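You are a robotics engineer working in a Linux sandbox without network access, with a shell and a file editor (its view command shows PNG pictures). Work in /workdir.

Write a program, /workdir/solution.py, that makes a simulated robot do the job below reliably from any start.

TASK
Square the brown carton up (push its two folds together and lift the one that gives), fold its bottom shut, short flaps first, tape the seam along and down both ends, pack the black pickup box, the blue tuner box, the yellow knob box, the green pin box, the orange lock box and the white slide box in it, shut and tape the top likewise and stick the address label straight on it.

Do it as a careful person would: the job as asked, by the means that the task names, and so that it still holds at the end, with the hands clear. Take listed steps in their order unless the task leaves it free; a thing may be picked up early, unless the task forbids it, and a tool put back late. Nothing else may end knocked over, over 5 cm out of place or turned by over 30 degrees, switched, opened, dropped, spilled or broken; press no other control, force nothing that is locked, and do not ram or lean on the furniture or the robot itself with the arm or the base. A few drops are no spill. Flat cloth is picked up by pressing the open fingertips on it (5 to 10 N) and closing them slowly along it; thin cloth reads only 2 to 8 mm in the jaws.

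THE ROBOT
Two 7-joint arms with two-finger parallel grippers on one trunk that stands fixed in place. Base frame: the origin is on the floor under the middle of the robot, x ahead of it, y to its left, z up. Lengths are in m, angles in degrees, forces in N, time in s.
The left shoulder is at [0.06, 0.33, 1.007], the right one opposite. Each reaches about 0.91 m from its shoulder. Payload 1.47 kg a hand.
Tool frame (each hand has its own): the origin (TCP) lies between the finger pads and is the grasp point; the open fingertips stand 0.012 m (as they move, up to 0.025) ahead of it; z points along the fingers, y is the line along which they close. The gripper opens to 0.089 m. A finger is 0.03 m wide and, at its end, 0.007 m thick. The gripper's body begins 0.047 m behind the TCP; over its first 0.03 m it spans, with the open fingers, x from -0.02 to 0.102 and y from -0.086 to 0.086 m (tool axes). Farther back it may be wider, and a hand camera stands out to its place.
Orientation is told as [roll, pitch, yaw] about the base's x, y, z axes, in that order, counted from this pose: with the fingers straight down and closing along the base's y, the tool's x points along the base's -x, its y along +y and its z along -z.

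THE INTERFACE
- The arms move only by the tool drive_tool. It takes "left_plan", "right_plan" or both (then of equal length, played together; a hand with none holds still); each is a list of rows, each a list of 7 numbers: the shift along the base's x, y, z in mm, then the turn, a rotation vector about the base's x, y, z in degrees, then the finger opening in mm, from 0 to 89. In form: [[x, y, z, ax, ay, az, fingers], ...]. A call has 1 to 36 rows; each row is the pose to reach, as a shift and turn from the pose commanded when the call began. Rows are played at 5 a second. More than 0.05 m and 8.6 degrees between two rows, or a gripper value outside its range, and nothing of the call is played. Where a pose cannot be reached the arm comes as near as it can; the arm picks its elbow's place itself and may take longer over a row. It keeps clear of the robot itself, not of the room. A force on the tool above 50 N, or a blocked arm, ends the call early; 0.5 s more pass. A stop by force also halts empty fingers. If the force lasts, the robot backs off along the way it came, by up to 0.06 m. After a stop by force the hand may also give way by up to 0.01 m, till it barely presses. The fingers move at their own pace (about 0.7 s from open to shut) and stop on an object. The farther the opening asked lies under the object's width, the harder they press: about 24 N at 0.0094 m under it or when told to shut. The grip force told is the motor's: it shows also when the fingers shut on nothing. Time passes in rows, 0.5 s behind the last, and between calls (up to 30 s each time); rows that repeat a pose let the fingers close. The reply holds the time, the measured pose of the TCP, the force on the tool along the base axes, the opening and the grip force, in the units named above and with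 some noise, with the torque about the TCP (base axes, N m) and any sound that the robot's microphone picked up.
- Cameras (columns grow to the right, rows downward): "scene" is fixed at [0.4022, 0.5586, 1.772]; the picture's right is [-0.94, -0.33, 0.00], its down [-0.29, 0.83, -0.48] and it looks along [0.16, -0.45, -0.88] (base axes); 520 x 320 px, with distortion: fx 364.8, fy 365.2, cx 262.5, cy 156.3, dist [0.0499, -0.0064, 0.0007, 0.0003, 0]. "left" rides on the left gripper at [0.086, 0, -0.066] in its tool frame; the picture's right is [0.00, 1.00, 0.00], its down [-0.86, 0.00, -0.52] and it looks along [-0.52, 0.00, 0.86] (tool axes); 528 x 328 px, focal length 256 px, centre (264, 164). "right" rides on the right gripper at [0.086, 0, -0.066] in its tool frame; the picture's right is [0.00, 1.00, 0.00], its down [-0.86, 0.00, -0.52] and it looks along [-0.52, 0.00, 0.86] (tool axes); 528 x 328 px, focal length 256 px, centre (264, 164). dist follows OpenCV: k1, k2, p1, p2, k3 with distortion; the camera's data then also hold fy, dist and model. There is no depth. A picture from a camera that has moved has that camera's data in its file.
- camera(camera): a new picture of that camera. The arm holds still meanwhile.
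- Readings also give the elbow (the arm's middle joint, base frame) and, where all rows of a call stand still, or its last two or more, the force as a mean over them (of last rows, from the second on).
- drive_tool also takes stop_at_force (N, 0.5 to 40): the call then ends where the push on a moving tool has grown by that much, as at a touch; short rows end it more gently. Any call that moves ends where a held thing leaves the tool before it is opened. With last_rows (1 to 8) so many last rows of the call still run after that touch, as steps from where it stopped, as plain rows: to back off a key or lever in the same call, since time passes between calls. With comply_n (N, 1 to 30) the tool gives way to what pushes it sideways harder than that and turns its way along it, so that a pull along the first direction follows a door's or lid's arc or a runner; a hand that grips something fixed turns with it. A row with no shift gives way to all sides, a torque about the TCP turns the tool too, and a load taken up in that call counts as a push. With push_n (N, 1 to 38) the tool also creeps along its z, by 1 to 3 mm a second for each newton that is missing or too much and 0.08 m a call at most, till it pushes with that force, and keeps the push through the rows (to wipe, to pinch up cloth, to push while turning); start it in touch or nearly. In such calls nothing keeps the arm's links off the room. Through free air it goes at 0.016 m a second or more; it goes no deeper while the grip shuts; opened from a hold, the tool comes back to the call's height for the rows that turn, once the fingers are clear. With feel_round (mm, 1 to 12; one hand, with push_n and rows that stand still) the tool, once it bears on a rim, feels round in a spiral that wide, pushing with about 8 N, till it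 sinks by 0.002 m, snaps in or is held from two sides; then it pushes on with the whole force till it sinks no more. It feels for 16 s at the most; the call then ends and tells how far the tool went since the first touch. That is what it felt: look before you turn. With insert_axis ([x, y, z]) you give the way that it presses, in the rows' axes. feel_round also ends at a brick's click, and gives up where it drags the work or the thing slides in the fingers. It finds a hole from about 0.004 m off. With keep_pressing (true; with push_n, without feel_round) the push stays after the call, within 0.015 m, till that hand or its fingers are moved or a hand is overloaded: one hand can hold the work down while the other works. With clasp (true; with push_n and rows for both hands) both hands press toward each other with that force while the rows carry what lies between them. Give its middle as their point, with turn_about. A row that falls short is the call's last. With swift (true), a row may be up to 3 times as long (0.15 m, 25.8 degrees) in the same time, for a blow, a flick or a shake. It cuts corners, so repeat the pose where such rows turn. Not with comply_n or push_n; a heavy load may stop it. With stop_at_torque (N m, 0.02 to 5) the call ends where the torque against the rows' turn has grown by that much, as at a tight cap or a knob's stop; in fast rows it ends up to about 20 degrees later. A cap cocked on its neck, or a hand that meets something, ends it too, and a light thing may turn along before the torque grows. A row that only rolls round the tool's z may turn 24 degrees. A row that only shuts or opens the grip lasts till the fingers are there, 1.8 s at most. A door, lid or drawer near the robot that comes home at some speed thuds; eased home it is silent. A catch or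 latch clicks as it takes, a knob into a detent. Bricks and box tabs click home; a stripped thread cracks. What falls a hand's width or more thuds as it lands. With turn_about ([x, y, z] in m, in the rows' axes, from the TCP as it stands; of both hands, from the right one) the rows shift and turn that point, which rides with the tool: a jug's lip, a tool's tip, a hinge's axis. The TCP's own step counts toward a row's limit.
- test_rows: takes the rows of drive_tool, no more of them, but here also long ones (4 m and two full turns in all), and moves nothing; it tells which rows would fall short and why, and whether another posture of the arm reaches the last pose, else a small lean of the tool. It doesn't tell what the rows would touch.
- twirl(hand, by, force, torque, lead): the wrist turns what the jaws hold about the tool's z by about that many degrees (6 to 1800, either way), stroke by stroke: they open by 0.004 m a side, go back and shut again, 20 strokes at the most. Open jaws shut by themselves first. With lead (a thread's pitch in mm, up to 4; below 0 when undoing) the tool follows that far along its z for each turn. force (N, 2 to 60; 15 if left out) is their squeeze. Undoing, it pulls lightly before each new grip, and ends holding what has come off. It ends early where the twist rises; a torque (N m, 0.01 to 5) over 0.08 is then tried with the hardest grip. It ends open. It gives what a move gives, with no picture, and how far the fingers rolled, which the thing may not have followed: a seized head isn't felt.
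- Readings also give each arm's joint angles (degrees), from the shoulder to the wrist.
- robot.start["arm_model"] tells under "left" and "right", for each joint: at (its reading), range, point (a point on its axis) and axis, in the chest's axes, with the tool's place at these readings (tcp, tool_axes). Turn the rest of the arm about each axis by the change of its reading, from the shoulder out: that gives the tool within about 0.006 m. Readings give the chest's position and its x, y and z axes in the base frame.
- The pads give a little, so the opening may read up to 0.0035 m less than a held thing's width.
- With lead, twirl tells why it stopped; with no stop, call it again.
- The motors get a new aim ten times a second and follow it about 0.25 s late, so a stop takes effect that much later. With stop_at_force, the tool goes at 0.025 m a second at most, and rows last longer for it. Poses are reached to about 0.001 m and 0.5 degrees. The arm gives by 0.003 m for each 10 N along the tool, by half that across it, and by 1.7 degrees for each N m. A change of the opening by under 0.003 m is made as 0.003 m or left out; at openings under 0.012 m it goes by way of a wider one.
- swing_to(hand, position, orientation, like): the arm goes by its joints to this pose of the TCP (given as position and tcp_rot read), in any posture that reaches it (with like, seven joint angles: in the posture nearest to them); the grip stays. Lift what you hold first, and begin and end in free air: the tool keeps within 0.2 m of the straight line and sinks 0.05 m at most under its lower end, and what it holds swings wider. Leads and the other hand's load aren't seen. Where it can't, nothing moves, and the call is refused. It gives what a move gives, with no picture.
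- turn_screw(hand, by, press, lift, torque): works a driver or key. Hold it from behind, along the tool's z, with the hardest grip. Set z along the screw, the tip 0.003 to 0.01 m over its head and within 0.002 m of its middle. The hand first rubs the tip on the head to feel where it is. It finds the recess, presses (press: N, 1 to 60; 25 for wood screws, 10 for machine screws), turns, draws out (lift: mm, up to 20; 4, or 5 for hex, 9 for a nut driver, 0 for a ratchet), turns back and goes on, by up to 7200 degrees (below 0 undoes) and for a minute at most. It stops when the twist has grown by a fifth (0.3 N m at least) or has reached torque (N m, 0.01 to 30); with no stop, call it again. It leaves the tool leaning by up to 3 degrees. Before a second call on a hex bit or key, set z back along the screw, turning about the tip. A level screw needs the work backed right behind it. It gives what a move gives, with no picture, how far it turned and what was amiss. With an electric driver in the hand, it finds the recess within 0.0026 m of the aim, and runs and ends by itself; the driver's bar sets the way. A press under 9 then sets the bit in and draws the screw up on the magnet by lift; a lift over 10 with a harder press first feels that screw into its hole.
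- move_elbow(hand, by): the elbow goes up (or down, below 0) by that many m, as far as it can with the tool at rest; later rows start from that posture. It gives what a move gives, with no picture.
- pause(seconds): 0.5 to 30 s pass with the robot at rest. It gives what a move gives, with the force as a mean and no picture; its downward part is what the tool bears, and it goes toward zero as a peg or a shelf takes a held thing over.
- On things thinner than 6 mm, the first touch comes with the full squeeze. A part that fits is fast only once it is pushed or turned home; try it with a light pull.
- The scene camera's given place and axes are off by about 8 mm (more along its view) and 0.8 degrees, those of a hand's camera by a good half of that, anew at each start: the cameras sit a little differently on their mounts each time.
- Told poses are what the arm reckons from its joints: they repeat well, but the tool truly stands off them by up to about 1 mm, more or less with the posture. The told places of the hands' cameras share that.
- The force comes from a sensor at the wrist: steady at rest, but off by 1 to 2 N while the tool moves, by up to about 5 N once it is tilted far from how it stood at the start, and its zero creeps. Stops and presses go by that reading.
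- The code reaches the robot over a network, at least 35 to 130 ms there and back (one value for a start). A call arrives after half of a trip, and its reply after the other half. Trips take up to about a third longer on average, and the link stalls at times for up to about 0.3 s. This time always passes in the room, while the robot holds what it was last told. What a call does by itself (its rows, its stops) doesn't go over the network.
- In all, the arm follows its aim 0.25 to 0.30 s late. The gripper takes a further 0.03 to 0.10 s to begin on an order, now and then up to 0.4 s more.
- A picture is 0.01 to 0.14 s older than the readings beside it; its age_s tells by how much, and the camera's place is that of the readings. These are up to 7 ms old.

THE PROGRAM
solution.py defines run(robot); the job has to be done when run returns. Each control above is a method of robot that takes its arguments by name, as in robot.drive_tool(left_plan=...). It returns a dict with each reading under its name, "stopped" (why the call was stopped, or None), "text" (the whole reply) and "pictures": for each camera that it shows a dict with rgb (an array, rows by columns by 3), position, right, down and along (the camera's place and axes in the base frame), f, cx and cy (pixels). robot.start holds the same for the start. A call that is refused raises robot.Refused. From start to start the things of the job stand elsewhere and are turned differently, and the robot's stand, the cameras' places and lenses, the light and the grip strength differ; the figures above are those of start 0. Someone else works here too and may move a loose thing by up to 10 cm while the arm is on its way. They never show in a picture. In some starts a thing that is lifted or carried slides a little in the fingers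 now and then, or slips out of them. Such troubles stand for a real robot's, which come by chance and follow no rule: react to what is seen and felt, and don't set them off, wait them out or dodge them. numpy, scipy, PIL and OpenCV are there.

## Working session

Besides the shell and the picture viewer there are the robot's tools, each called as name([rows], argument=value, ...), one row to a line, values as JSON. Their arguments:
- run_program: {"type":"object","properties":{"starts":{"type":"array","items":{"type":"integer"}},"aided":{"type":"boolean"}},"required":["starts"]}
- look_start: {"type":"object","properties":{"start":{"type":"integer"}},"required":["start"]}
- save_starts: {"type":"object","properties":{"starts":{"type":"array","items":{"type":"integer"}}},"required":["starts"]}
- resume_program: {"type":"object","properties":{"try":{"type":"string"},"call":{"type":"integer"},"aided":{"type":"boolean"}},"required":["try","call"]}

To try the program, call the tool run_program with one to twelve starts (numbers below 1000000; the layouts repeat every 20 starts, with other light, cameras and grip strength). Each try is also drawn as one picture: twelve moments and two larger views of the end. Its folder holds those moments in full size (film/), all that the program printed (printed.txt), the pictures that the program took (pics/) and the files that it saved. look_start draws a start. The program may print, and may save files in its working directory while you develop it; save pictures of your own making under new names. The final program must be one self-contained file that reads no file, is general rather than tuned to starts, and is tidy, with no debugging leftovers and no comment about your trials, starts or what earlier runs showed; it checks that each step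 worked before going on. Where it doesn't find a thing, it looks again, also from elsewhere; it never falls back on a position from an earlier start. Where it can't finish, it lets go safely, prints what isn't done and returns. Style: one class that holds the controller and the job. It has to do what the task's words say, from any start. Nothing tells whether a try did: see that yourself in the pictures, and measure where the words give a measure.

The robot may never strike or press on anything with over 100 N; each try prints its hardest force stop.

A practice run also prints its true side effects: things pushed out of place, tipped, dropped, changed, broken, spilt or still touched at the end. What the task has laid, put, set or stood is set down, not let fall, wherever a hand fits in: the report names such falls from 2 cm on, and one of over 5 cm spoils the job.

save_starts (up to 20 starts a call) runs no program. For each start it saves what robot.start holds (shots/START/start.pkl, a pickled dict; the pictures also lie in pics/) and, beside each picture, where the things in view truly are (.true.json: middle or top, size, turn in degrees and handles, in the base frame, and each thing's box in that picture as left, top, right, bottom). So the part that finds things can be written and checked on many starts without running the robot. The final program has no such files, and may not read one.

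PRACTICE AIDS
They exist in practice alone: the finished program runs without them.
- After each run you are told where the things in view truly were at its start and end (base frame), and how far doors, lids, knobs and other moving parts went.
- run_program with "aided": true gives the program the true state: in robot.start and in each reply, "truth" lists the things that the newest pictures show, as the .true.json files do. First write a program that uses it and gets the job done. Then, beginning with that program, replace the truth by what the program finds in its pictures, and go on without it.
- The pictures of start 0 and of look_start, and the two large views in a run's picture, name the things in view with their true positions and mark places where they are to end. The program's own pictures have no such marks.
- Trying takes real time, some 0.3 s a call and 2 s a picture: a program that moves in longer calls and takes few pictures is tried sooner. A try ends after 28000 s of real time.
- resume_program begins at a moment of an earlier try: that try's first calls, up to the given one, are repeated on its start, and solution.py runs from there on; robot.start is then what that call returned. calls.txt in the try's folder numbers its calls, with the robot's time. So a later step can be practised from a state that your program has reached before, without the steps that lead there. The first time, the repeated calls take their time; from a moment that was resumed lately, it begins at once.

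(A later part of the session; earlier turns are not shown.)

```bash
cd /workdir && ls && wc -l core.py sight.py eyes.py job.py shadow.py dry.py && cat core.py
```

```text
__pycache__
aik.py
base.py
core.py
dev.py
dry.py
drypack.py
ed.py
exp_square.py
eyes.py
fake.py
full_aided.py
full_shadow.py
geo.py
guns.pkl
job.py
kin.py
label_resume.py
lg.sh
m.png
m1.png
mkres.py
mont.py
old
pics
pinches.pkl
pretape.pkl
runs
shadow.py
shots
sight.py
solution.py
start0
steps.py
t1.py
t10.py
t11.py
t12.py
t13.py
t14.py
t15.py
t16.py
t17.py
t18.py
t19.py
t2.py
t20.py
t21.py
t22.py
t23.py
t24.py
t25.py
t26.py
t27.py
t28.py
t29.py
t3.py
t30.py
t31.py
t32.py
t33.py
t34.py
t35.py
t4.py
t5.py
t6.py
t7.py
t8.py
t9.py
t_box.py
t_cal.py
t_cal2.py
t_carton.py
t_eyes.py
t_flat.py
t_gun.py
t_held.py
tr.py
v
vd.py
   529 core.py
   284 sight.py
   263 eyes.py
   942 job.py
   108 shadow.py
    57 dry.py
  2183 total
import functools
import math
import re

import cv2
import numpy as np
from scipy.spatial.transform import Rotation

X, Y, Z = np.eye(3)
HANDS = ('left', 'right')
SIDE = {'left': -1, 'right': 1}
TABLE = 0.85

# ---------------------------------------------------------------- geometry

def vec(*parts):
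    return np.array(parts, float)


def unit(v):
    return v / np.linalg.norm(v, axis=-1, keepdims=True)


def sind(angle):
    return np.sin(np.radians(angle))


def cosd(angle):
    return np.cos(np.radians(angle))


def level(heading):
    """Level unit vectors of those headings."""
    return np.stack([cosd(heading), sind(heading), np.zeros_like(heading)], -1)


def heading_of(v):
    return math.degrees(math.atan2(v[1], v[0]))


def wrap(angle, period=360):
    return (angle + period / 2) % period - period / 2


def at_height(point, z):
    return vec(point[0], point[1], z)


def turn(axis, angle):
    return Rotation.from_rotvec(unit(axis) * math.radians(angle)).as_matrix()


def turn_between(a, b):
    """Rotation vector, in degrees, that takes the axes a to the axes b."""
    return np.degrees(Rotation.from_matrix(b @ a.T).as_rotvec())


def frame(z, x):
    """Tool axes with the fingers along z and the camera as far toward x as that allows."""
    z = unit(z)
    x = unit(x - (x @ z) * z)
    return np.column_stack([x, np.cross(z, x), z])


DOWN = frame(-Z, -X)

# A pose is (TCP, tool axes, opening in mm).

def shifted(pose, by):
    return pose[0] + by, pose[1], pose[2]


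def opened(pose, opening):
    return pose[0], pose[1], opening


def backed(pose, by):
    return shifted(pose, -by * pose[1][:, 2])


def carried(pose, pivot, rotation, to):
    """The pose after what it holds has turned about pivot, and pivot has gone to another place."""
    return to + rotation @ (pose[0] - pivot), rotation @ pose[1], pose[2]


def between(a, b, share):
    rotation = Rotation.from_rotvec(np.radians(turn_between(a[1], b[1])) * share).as_matrix()
    return a[0] + (b[0] - a[0]) * share, rotation @ a[1], a[2] + (b[2] - a[2]) * share


def subdivide(paths, step, angle):
    """Equally long lists of poses, filled in so that no hand goes or turns more than that at once."""
    rows = {hand: [] for hand in paths}
    for k in range(len(next(iter(paths.values()))) - 1):
        count = max(math.ceil(max(np.linalg.norm(p[k + 1][0] - p[k][0]) / step,
                                  np.linalg.norm(turn_between(p[k][1], p[k + 1][1])) / angle, 1) - 1e-6)
                    for p in paths.values())
        for hand, p in paths.items():
            rows[hand] += [between(p[k], p[k + 1], i / count) for i in range(1, count + 1)]
    return rows


def tip_lead(opening):
    """How far the fingertips stand ahead of the TCP."""
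    return math.sqrt(0.055 ** 2 - (opening / 2000 - 0.009) ** 2) - 0.030


def view_pose(target, distance, azimuth, elevation, roll=0):
    """The pose from which a hand's camera looks down on the target, and sees it clear of the shut fingers."""
    along = cosd(elevation) * level(azimuth) - sind(elevation) * Z
    right = turn(along, roll) @ level(azimuth - 90)
    axes = turn(right, -8) @ np.column_stack([right, np.cross(along, right), along]) @ CAMERA_AXES.T
    return target - distance * along - axes @ CAMERA_AT, axes, 0


def touching(axes, point, normal, opening=0):
    """Pose whose fingertips, centred over the point, just touch the plane there."""
    n = axes.T @ normal
    rim = 0.015 * abs(n[0]) + (0.007 + opening / 2000) * abs(n[1])
    return point + normal * rim - axes[:, 2] * tip_lead(opening), axes, opening


# ---------------------------------------------------------------- the arms

SHOULDER = {'left': vec(0.06, 0.33, 1.007), 'right': vec(0.06, -0.33, 1.007)}
UPPER_ARM, FOREARM, WRIST_TO_TCP = vec(0.0525, 0, 0.293), vec(-0.0775, 0, 0.3425), vec(-0.076, 0, 0.247)
JOINT_LOW, JOINT_HIGH = vec(-175, -116, -175, -3, -175, -95, -175), vec(175, 118, 175, 181, 175, 178, 175)
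FLANGE = np.diag([-1.0, -1.0, 1.0])
SPINE = vec(-0.18, 0, 1), None, vec(0.1, 0, 1)
PEDESTALS = np.array([(*(SHOULDER[hand] - Z * down), 0.095) for hand in HANDS for down in (0, 0.1, 0.2)])
CAMERA_AT = vec(0.086, 0, -0.066)
CAMERA_AXES = np.array([[0, 1, 0], [-0.8563, 0, -0.5165], [-0.5165, 0, 0.8563]]).T

# Balls (x, y, z, radius) that fill the links and the gripper, each in its own axes.
LINK_BALLS = {
    2: [(0, 0, 0, .07), (0, 0, .08, .055), (0, 0, .15, .052), (.02, 0, .22, .052)],
    3: [(0, .04, 0, .056), (0, -.04, 0, .056), (-.05, 0, .07, .055), (-.0775, 0, .14, .048),
        (-.0775, 0, .21, .046), (-.0775, 0, .28, .046)],
    5: [(0, .03, 0, .05), (0, -.03, 0, .05), (-.076, 0, 0, .046), (-.076, 0, .05, .045), (-.076, 0, .1, .042)],
}
BODY_BALLS = [(0, 0, -.115, .04), (0, .026, -.075, .028), (0, -.026, -.075, .028), (-.035, 0, -.1, .023),
              (-.047, 0, -.085, .012),
              (.092, 0, -.083, .024), (.075, 0, -.115, .014), (.055, 0, -.14, .014)]


def spin(axis, angles):
    """Rotation matrices about the base's y (1) or z (2), one for each angle in radians."""
    i, j = ((2, 0), (0, 1))[axis - 1]
    m = np.zeros(np.shape(angles) + (3, 3))
    m[..., axis, axis] = 1
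    m[..., i, i] = m[..., j, j] = np.cos(angles)
    m[..., j, i] = np.sin(angles)
    m[..., i, j] = -m[..., j, i]
    return m


def joint_signs(hand):
    return np.array([SIDE[hand], 1] * 3 + [SIDE[hand]])


def chain(hand, q):
    """For postures q (n x 7): each joint's place and the axes of the link after it, the TCP and the tool's axes."""
    angles = np.radians(q * joint_signs(hand))
    axes, links = np.eye(3), []
    for k in range(7):
        axes = axes @ spin(2 - k % 2, angles[:, k])
        links.append(axes)
    shoulder = np.tile(SHOULDER[hand], (len(q), 1))
    elbow = shoulder + links[2] @ UPPER_ARM
    wrist = elbow + links[3] @ FOREARM
    tcp = wrist + links[5] @ WRIST_TO_TCP
    return [shoulder] * 3 + [elbow, wrist, wrist, tcp], links, tcp, links[6] @ FLANGE


def postures(hand, pose, step=6):
    """All postures that reach the pose, in steps of the last joint."""
    last = np.radians(np.arange(-168, 169, step)).repeat(2)
    branch = np.tile([1, -1], len(last) // 2)
    hand_axes = pose[1] @ FLANGE @ spin(2, -last)
    to_wrist = pose[0] - hand_axes @ WRIST_TO_TCP - SHOULDER[hand]
    upper, fore = np.linalg.norm(UPPER_ARM), np.linalg.norm(FOREARM)
    bend = ((to_wrist ** 2).sum(1) - upper ** 2 - fore ** 2) / (2 * upper * fore)
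    elbow = math.atan2(*UPPER_ARM[::2]) - math.atan2(*FOREARM[::2]) + np.arccos(np.clip(bend, -1, 1))
    line, fore_axis = unit(UPPER_ARM + spin(1, elbow) @ FOREARM), spin(1, elbow)[:, :, 2]
    aim, pitch_axis = unit(to_wrist), hand_axes[:, :, 1]
    across = aim - (aim * pitch_axis).sum(1, keepdims=True) * pitch_axis
    share = (line * fore_axis).sum(1) / np.linalg.norm(across, axis=1)
    forearm = (share[:, None] * unit(across)
               + (branch * np.sqrt(np.clip(1 - share ** 2, 0, 1)))[:, None] * np.cross(pitch_axis, unit(across)))

    def triad(a, b):
        c = unit(np.cross(a, b) + 1e-12)
        return np.stack([a, c, np.cross(a, c)], -1)

    arm = triad(aim, forearm) @ triad(line, fore_axis).transpose(0, 2, 1)
    rest = (arm @ spin(1, elbow)).transpose(0, 2, 1) @ hand_axes
    q = np.degrees(np.stack([np.arctan2(arm[:, 1, 2], arm[:, 0, 2]), np.arccos(np.clip(arm[:, 2, 2], -1, 1)),
                             np.arctan2(arm[:, 2, 1], -arm[:, 2, 0]), elbow, np.arctan2(-rest[:, 0, 1], rest[:, 1, 1]),
                             np.arctan2(-rest[:, 2, 0], rest[:, 2, 2]), last], 1))[(abs(bend) < 1) & (abs(share) < 1)]
    q = np.vstack([q, wrap(q * [1, -1, 1, 1, 1, 1, 1] + [180, 0, 180, 0, 0, 0, 0])]) * joint_signs(hand)
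    return q[(joint_room(q) > 5) & (abs(q[:, [0, 2]]).max(1) < 135)]


def joint_room(q):
    return np.minimum(q - JOINT_LOW, JOINT_HIGH - q).min(-1)


def jacobian(hand, places, links, tcp):
    """How the tool shifts and, weighted with a lever of 0.2 m, turns with each joint (n x 7 x 6)."""
    pivots = np.stack([links[k][:, :, 2 - k % 2] for k in range(7)], 1) * joint_signs(hand)[:, None]
    return np.concatenate([np.cross(pivots, tcp[:, None] - np.stack(places, 1)), 0.2 * pivots], 2)


def follow(hand, q, poses):
    """The postures (poses x n x 7) that the robot's least-motion rule runs through, and how far each run falls short."""
    run, short = [q], np.zeros(len(q))
    for a, b in zip(poses, poses[1:]):
        for target, axes, _ in subdivide({hand: [a, b]}, 0.025, 7)[hand] + [b]:
            places, links, tcp, tool = chain(hand, q)
            rates = jacobian(hand, places, links, tcp)
            error = np.hstack([target - tcp, 0.1 * np.cross(tool, axes, axis=-2).sum(2)])
            change = np.degrees(rates @ np.linalg.solve(rates.transpose(0, 2, 1) @ rates + 2e-5 * np.eye(6), error[:, :, None]))[:, :, 0]
            q = q + np.clip(change, -25, 25)
        short = np.maximum(short, np.linalg.norm(b[0] - chain(hand, q)[2], axis=1))
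        run.append(q)
    return np.array(run), short


def balls(hand, q, opening):
    """Balls (n x m x 4) that fill the arm, the gripper and, as the last two, the fingertips."""
    places, links, tcp, tool = chain(hand, q)
    half, tip = opening / 2000, tip_lead(opening)
    fingers = [(0, side * (half + out), tip - back, radius)
               for out, back, radius in ((.025, .06, .022), (.006, .033, .015), (.001, .011, .011)) for side in (1, -1)]
    parts = [(places[k], links[k], LINK_BALLS[k]) for k in LINK_BALLS] + [(tcp, tool, BODY_BALLS + fingers)]
    centres = [origin[:, None] + np.array(part)[:, :3] @ axes.transpose(0, 2, 1) for origin, axes, part in parts]
    radii = np.array([ball[3] for _, _, part in parts for ball in part])
    return np.concatenate([np.concatenate(centres, 1), np.broadcast_to(radii[:, None], (len(q), len(radii), 1))], 2)


def ball_gap(a, b):
    apart = np.linalg.norm(a[..., :, None, :3] - b[..., None, :, :3], axis=-1)
    return (apart - a[..., :, None, 3] - b[..., None, :, 3]).min((-1, -2))


def block_gap(some_balls, block):
    """Least room between the balls and a block, given as centre, heading (None for an upright drum) and half sizes."""
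    centre, heading, half = block
    out = abs((some_balls[..., :3] - centre) @ turn(Z, heading or 0))
    if heading is None:
        out = np.stack([np.hypot(out[..., 0], out[..., 1]) - half[0], out[..., 2] - half[2]], -1)
    else:
        out = out - half
    distance = np.linalg.norm(np.maximum(out, 0), axis=-1) + np.minimum(out.max(-1), 0)
    return (distance - some_balls[..., 3]).min(-1)


def shortfall(room, wanted):
    """Cost that is 0 with the wanted room, 1 with half of it and 4 with none."""
    return 4 * np.clip(1 - room / wanted, 0, None) ** 2


def strain(hand, q):
    """How awkward the postures are: near a joint's end or a singularity, or with the elbow in or down."""
    places, links, tcp, _ = chain(hand, q)
    freedom = np.linalg.svd(jacobian(hand, places, links, tcp), compute_uv=False)[:, -1]
    aim, elbow = unit(places[4] - places[0]), places[3] - places[0]
    up = unit(Z - aim * aim[:, 2:])
    swivel = np.degrees(np.arctan2((elbow * np.cross(aim, up)).sum(1) * SIDE[hand], (elbow * up).sum(1)))
    return (2 * shortfall(joint_room(q) - 3, 24) + 2 * shortfall(q[:, 3] - 25, 24) + shortfall(165 - q[:, 3], 16)
            + shortfall(freedom, 0.05) + shortfall(elbow[:, 0] + 0.32, 0.18) + ((swivel - 25) / 70) ** 2 + (q[:, 4] / 200) ** 2)


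class Core:
    """Motion layer."""

    def __init__(self, robot):
        self.robot = robot
        self.reply = robot.start if 'left_position' in robot.start else robot.pause(seconds=0.5)
        self.aim = {hand: self.measured(hand) for hand in HANDS}
        self.busy = {}
        self.barred = []
        self.random = np.random.default_rng(0)
        self.blocks = {}
        self.rips = 0

    # ------------------------------------------------------------ readings

    def measured(self, hand):
        axes = Rotation.from_euler('xyz', self.reply[hand + '_tcp_rot'], degrees=True).as_matrix() @ DOWN
        return vec(*self.reply[hand + '_position']), axes, min(89.0, self.width(hand))

    def width(self, hand):
        return 1000 * self.reply[hand + '_grip_width']

    def force(self, hand):
        return vec(*self.reply[hand + '_ft_force'])

    def joints(self, hand):
        return vec(*self.reply[hand + '_joint angles'])

    def resync(self, hand):
        self.aim[hand] = opened(self.measured(hand), self.aim[hand][2])

    # ------------------------------------------------------------ straight moves

    def play(self, paths, step=0.04, angle=8.0, rest=0, loose=False, **options):
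        """Drives the hands through their poses together.

        Tells whether it ended early: by a stop that was asked for or, if loose, at the end of an arm's reach."""
        rows = subdivide({hand: [self.aim[hand]] + list(p) for hand, p in paths.items()}, step, angle)
        rows = {hand: r + r[-1:] * rest for hand, r in rows.items()}
        while len(next(iter(rows.values()))):
            self.reply = self.robot.drive_tool(**options, **{
                hand + '_plan': [[*map(float, (p - self.aim[hand][0]) * 1000),
                                  *map(float, turn_between(self.aim[hand][1], axes)), float(opening)]
                                 for p, axes, opening in r[:36]] for hand, r in rows.items()})
            why, text = self.reply['stopped'], self.reply['text']
            self.rips += str(self.reply.get('heard')).count('rip')
            short = re.search(r'row (\d+): [^)]*short by ([\d.]+) m and ([\d.]+)', text)
            done = int(re.search(r'stopped in row (\d+)', text).group(1)) if why else int(short.group(1)) if short else 36
            for hand, r in rows.items():
                self.aim[hand] = r[:done][-1]
            if why or short:
                for hand in rows:
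                    self.resync(hand)
                if why and 'left the tool' in why:
                    print('   stop:', why, self.busy, [self.width(hand) for hand in HANDS])
                    if not self.still_held():
                        raise RuntimeError('a thing slipped out of the fingers')
                    rows = subdivide({hand: [self.aim[hand]] + r[done - 1:] for hand, r in rows.items()}, step, angle)
                    continue
                if (why and 'as much as was asked' in why) or (short and loose):
                    return True
                raise RuntimeError(f'a move ended early ({why or short.group(0)})')
            rows = {hand: r[36:] for hand, r in rows.items()}
        return False

    def go(self, hand, *poses, **options):
        return self.play({hand: poses}, **options)

    def shift(self, hand, by, **options):
        return self.go(hand, shifted(self.aim[hand], by), **options)

    def grip(self, hand, opening):
        self.aim[hand] = opened(self.aim[hand], opening)
        self.go(hand, self.aim[hand], rest=4)

    def wait(self, seconds):
        self.reply = self.robot.pause(seconds=seconds)

    def hold(self, hand, opening, least, most, what):
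        """Closes the fingers on a thing whose width lies between least and most."""
        self.grip(hand, opening)
        if not least < self.width(hand) < most:
            self.grip(hand, min(most + 20, 89))
            raise RuntimeError(f'{what} is not between the fingers {self.width(hand)}')
        self.busy[hand] = (opening + self.width(hand)) / 2, self.width(hand) + 20

    def release(self, opening, *hands):
        for hand in hands:
            self.busy.pop(hand, None)
        self.play({hand: [opened(self.aim[hand], opening)] for hand in hands}, rest=4)

    def still_held(self):
        """Whether all that was held still is. Fingers that have lost their hold are opened."""
        if self.busy:
            self.wait(1)
        lost = [hand for hand, (least, most) in self.busy.items() if not least < self.width(hand) < most]
        for hand in lost:
            self.resync(hand)
            self.release(min(self.width(hand) + 30, 89), hand)
        return not lost

    # ------------------------------------------------------------ planning

    def body(self, hand, q=None, opening=None):
        q = self.joints(hand)[None] if q is None else q
        return balls(hand, q, self.aim[hand][2] if opening is None else opening)

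    def room(self, shapes, touched=()):
        """Room that an arm's balls (poses x ... x 4) have to the trunk and to the things on the table.

        touched tells for some things from which pose on they do not count."""
        room = np.min([ball_gap(shapes[..., 10:, :], PEDESTALS), block_gap(shapes, SPINE),
                       (shapes[..., 8:-2, 2] - shapes[..., 8:-2, 3]).min(-1) - TABLE], 0)
        for name, block in self.blocks.items():
            count = 2 * touched[name] if name in touched else len(room)
            room[:count] = np.minimum(room[:count], block_gap(shapes[:count, ..., 4:, :], block))
        return room

    def is_barred(self, hand, q):
        """Which of the postures are like one that the robot has just refused."""
        return np.any([0 * q[:, 0]] + [abs(q - barred).max(1) < 15 for which, barred in self.barred if which == hand], 0)

    def rate(self, hand, path, touched):
        """The best few ways in which the arm can play the path, each as cost, first posture and balls on the way."""
        poses = [path[0]] + [between(a, b, share) for a, b in zip(path, path[1:]) for share in (0.5, 1)]
        q = postures(hand, poses[0])
        if not len(q):
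            return []
        q = q[np.argsort(strain(hand, q))[:50 if len(path) < 8 else 120:2]]
        run, short = follow(hand, q, poses)
        strides = [3 + np.linalg.norm(b[0] - a[0]) / 0.004 + np.linalg.norm(turn_between(a[1], b[1])) for a, b in zip(poses, poses[1:])]
        haste = (abs(np.diff(run, axis=0)).max(2) / np.reshape(strides, (-1, 1))).max(0, initial=0)
        shapes = np.array([self.body(hand, r, pose[2]) for r, pose in zip(run, poses)])
        cost = (strain(hand, run.reshape(-1, 7)).reshape(run.shape[:2]).max(0) + 2000 * np.clip(short - 0.001, 0, None)
                + 2 * shortfall(self.room(shapes, touched).min(0), 0.012) + 4 * np.clip(haste - 1.2, 0, None)
                + abs(q - self.joints(hand)).max(1) / 600 + abs(q - self.home(hand))[:, :3].max(1) / 300 + 8 * self.is_barred(hand, q))
        return [(cost[k], q[k], shapes[:, k]) for k in np.argsort(cost)[:6:2]]

    def choose(self, path, options, **touched):
        """Cost, option and first posture for each hand in options, such that path(hand, option) suits the arms best.

        Earlier options are preferred. A hand without options stays where it is or, if it is free, goes home."""
        found = {}
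        for hand in HANDS:
            found[hand] = [] if hand in options else [(0, None, None, self.body(hand))]
            if hand not in options and hand not in self.busy:
                found[hand].append((0.1, None, self.home(hand), self.body(hand, self.home(hand)[None])))
            for rank, option in enumerate(options.get(hand, ())):
                found[hand] += [(cost + rank / max(10, len(options[hand])), option, q, shapes)
                                for cost, q, shapes in self.rate(hand, path(hand, option), touched)]
            found[hand] = sorted(found[hand], key=lambda way: way[0])[:14]
        best = 1e6, None, None
        for left in found['left']:
            for right in found['right']:
                if left[0] + right[0] < best[0]:
                    gap = ball_gap(left[3], right[3]).min()
                    cost = left[0] + right[0] + 2 * shortfall(gap, 0.03) + 0.2 * shortfall(gap, 0.08)
                    if cost < best[0]:
                        ways = {'left': left, 'right': right}
                        best = (cost, {hand: ways[hand][1] for hand in options},
                                {hand: way[2] for hand, way in ways.items() if way[2] is not None})
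                        self.note = f'L {left[0]:.1f} R {right[0]:.1f} gap {1000 * gap:.0f}'
        return best

    def enter(self, path, options, **touched):
        """Chooses among the options and brings the hands to the first poses of their paths."""
        self.barred = []
        for _ in range(4):
            cost, chosen, starts = self.choose(path, options, **touched)
            if cost < 40 and self.travel(starts):
                self.play({hand: path(hand, option)[:1] for hand, option in chosen.items()}, rest=3)
                return chosen
        raise RuntimeError('the arms cannot reach the work')

    @staticmethod
    @functools.cache
    def home(hand):
        pose = vec(0.3, -0.5 * SIDE[hand], 1.2), turn(Z, -160 * SIDE[hand]) @ DOWN, 0
        q = postures(hand, pose)
        return q[strain(hand, q).argmin()]

    def raised(self, hand, q, by):
        """The posture nearest to q with the tool moved up and toward the shoulder."""
        _, _, tcp, tool = chain(hand, q[None])
        shift = by * (Z + 0.4 * unit(at_height(SHOULDER[hand] - tcp[0], 0)))
        return follow(hand, q[None], [(tcp[0], tool[0], 0), (tcp[0] + shift, tool[0], 0)])[0][-1, 0]

    def route(self, hand, a, b, other):
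        """The postures of a way from a to b past the other arm's balls, and how much room it lacks."""
        up_a, up_b, home = self.raised(hand, a, 0.12), self.raised(hand, b, 0.12), self.home(hand)
        ways = [[a, b], [a, up_a, b], [a, up_b, b], [a, up_a, up_b, b], [a, up_a, home, up_b, b]]
        vias = (up_a + up_b) / 2 + self.random.normal(0, 25, (150, 7))
        for via in vias[np.argsort(strain(hand, vias) + 2 * chain(hand, vias)[3][:, 2, 2])[:60]]:
            ways.append([a, up_a, via, up_b, b] if len(ways) % 2 else [a, (a + up_a) / 2, via, b])
        best = None
        for stops in ways:
            legs = [np.linspace(p, q, 4 * math.ceil(abs(q - p).max() / 36 + 1e-6) + 1)[1:] for p, q in zip(stops, stops[1:])]
            way = np.vstack([a] + legs)
            shapes = self.body(hand, way)
            things = self.room(shapes)
            lack = (joint_room(way[1:]).min() < 3) + 0.02 * self.is_barred(hand, way[4::4]).sum()
            from_ends = np.linalg.norm(shapes[:, -1, :3] - shapes[[0, -1], None, -1, :3], axis=-1)
            for room, wanted in ((things, 0.03), (ball_gap(shapes, other), 0.05)):
                needed = np.minimum((room[[0, -1], None] - 0.003 + 0.15 * from_ends).min(0), wanted)
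                lack += max(0, (needed - room).max())
            if best is None or lack < best[1] - 0.002:
                best = way[4::4], lack
            if lack < 0.002:
                break
        return best

    def ways_to(self, goals):
        """The arms' ways to the postures, one arm after the other; if need be, one of them first goes home."""
        hands, best = list(goals), None
        moves = [[(hand, goals[hand]) for hand in order] for order in (hands, hands[::-1])[:len(hands)]]
        for steps in moves + [[(hand, self.home(hand))] + order for order in moves for hand in HANDS
                              if hand != order[0][0] and (hand in goals or hand not in self.busy)]:
            now, ways = {hand: self.joints(hand) for hand in HANDS}, []
            for hand, goal in steps:
                other = HANDS[hand == 'left']
                if abs(goal - now[hand]).max() > 1:
                    ways.append((hand, *self.route(hand, now[hand], goal, self.body(other, now[other][None]))))
                now[hand] = goal
            lack = sum(way[2] for way in ways)
            if best is None or lack < best[0] - 0.002:
                best = lack, ways
            if lack < 0.004:
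                break
        if best[0] > 0.004:
            print(f'   travel lacks {1000 * best[0]:.0f} mm')
        return [(hand, q) for hand, way, _ in best[1] for q in way]

    def travel(self, goals):
        """Takes the arms through free air to the postures. Tells whether the robot found a way."""
        for _ in range(3):
            try:
                for hand, q in self.ways_to(goals):
                    self.swing(hand, q)
                return True
            except self.robot.Refused as refusal:
                print('   refused', hand, q.round(), refusal)
                self.barred.append((hand, q))
        return False

    def swing(self, hand, q):
        _, _, tcp, tool = chain(hand, q[None])
        angles = Rotation.from_matrix(tool[0] @ DOWN).as_euler('xyz', degrees=True)
        self.reply = self.robot.swing_to(hand=hand, position=tcp[0].tolist(), orientation=angles.tolist(), like=q.tolist())
        self.resync(hand)
        if self.reply['stopped']:
            raise RuntimeError(f"a swing ended early ({self.reply['stopped']})")
        if abs(self.joints(hand) - q)[[1, 3, 4, 5, 6]].max() > 8:
            print('   posture asked', q.round(), 'got', self.joints(hand).round())

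    def park(self, *hands):
        self.travel({hand: self.home(hand) for hand in hands})
```

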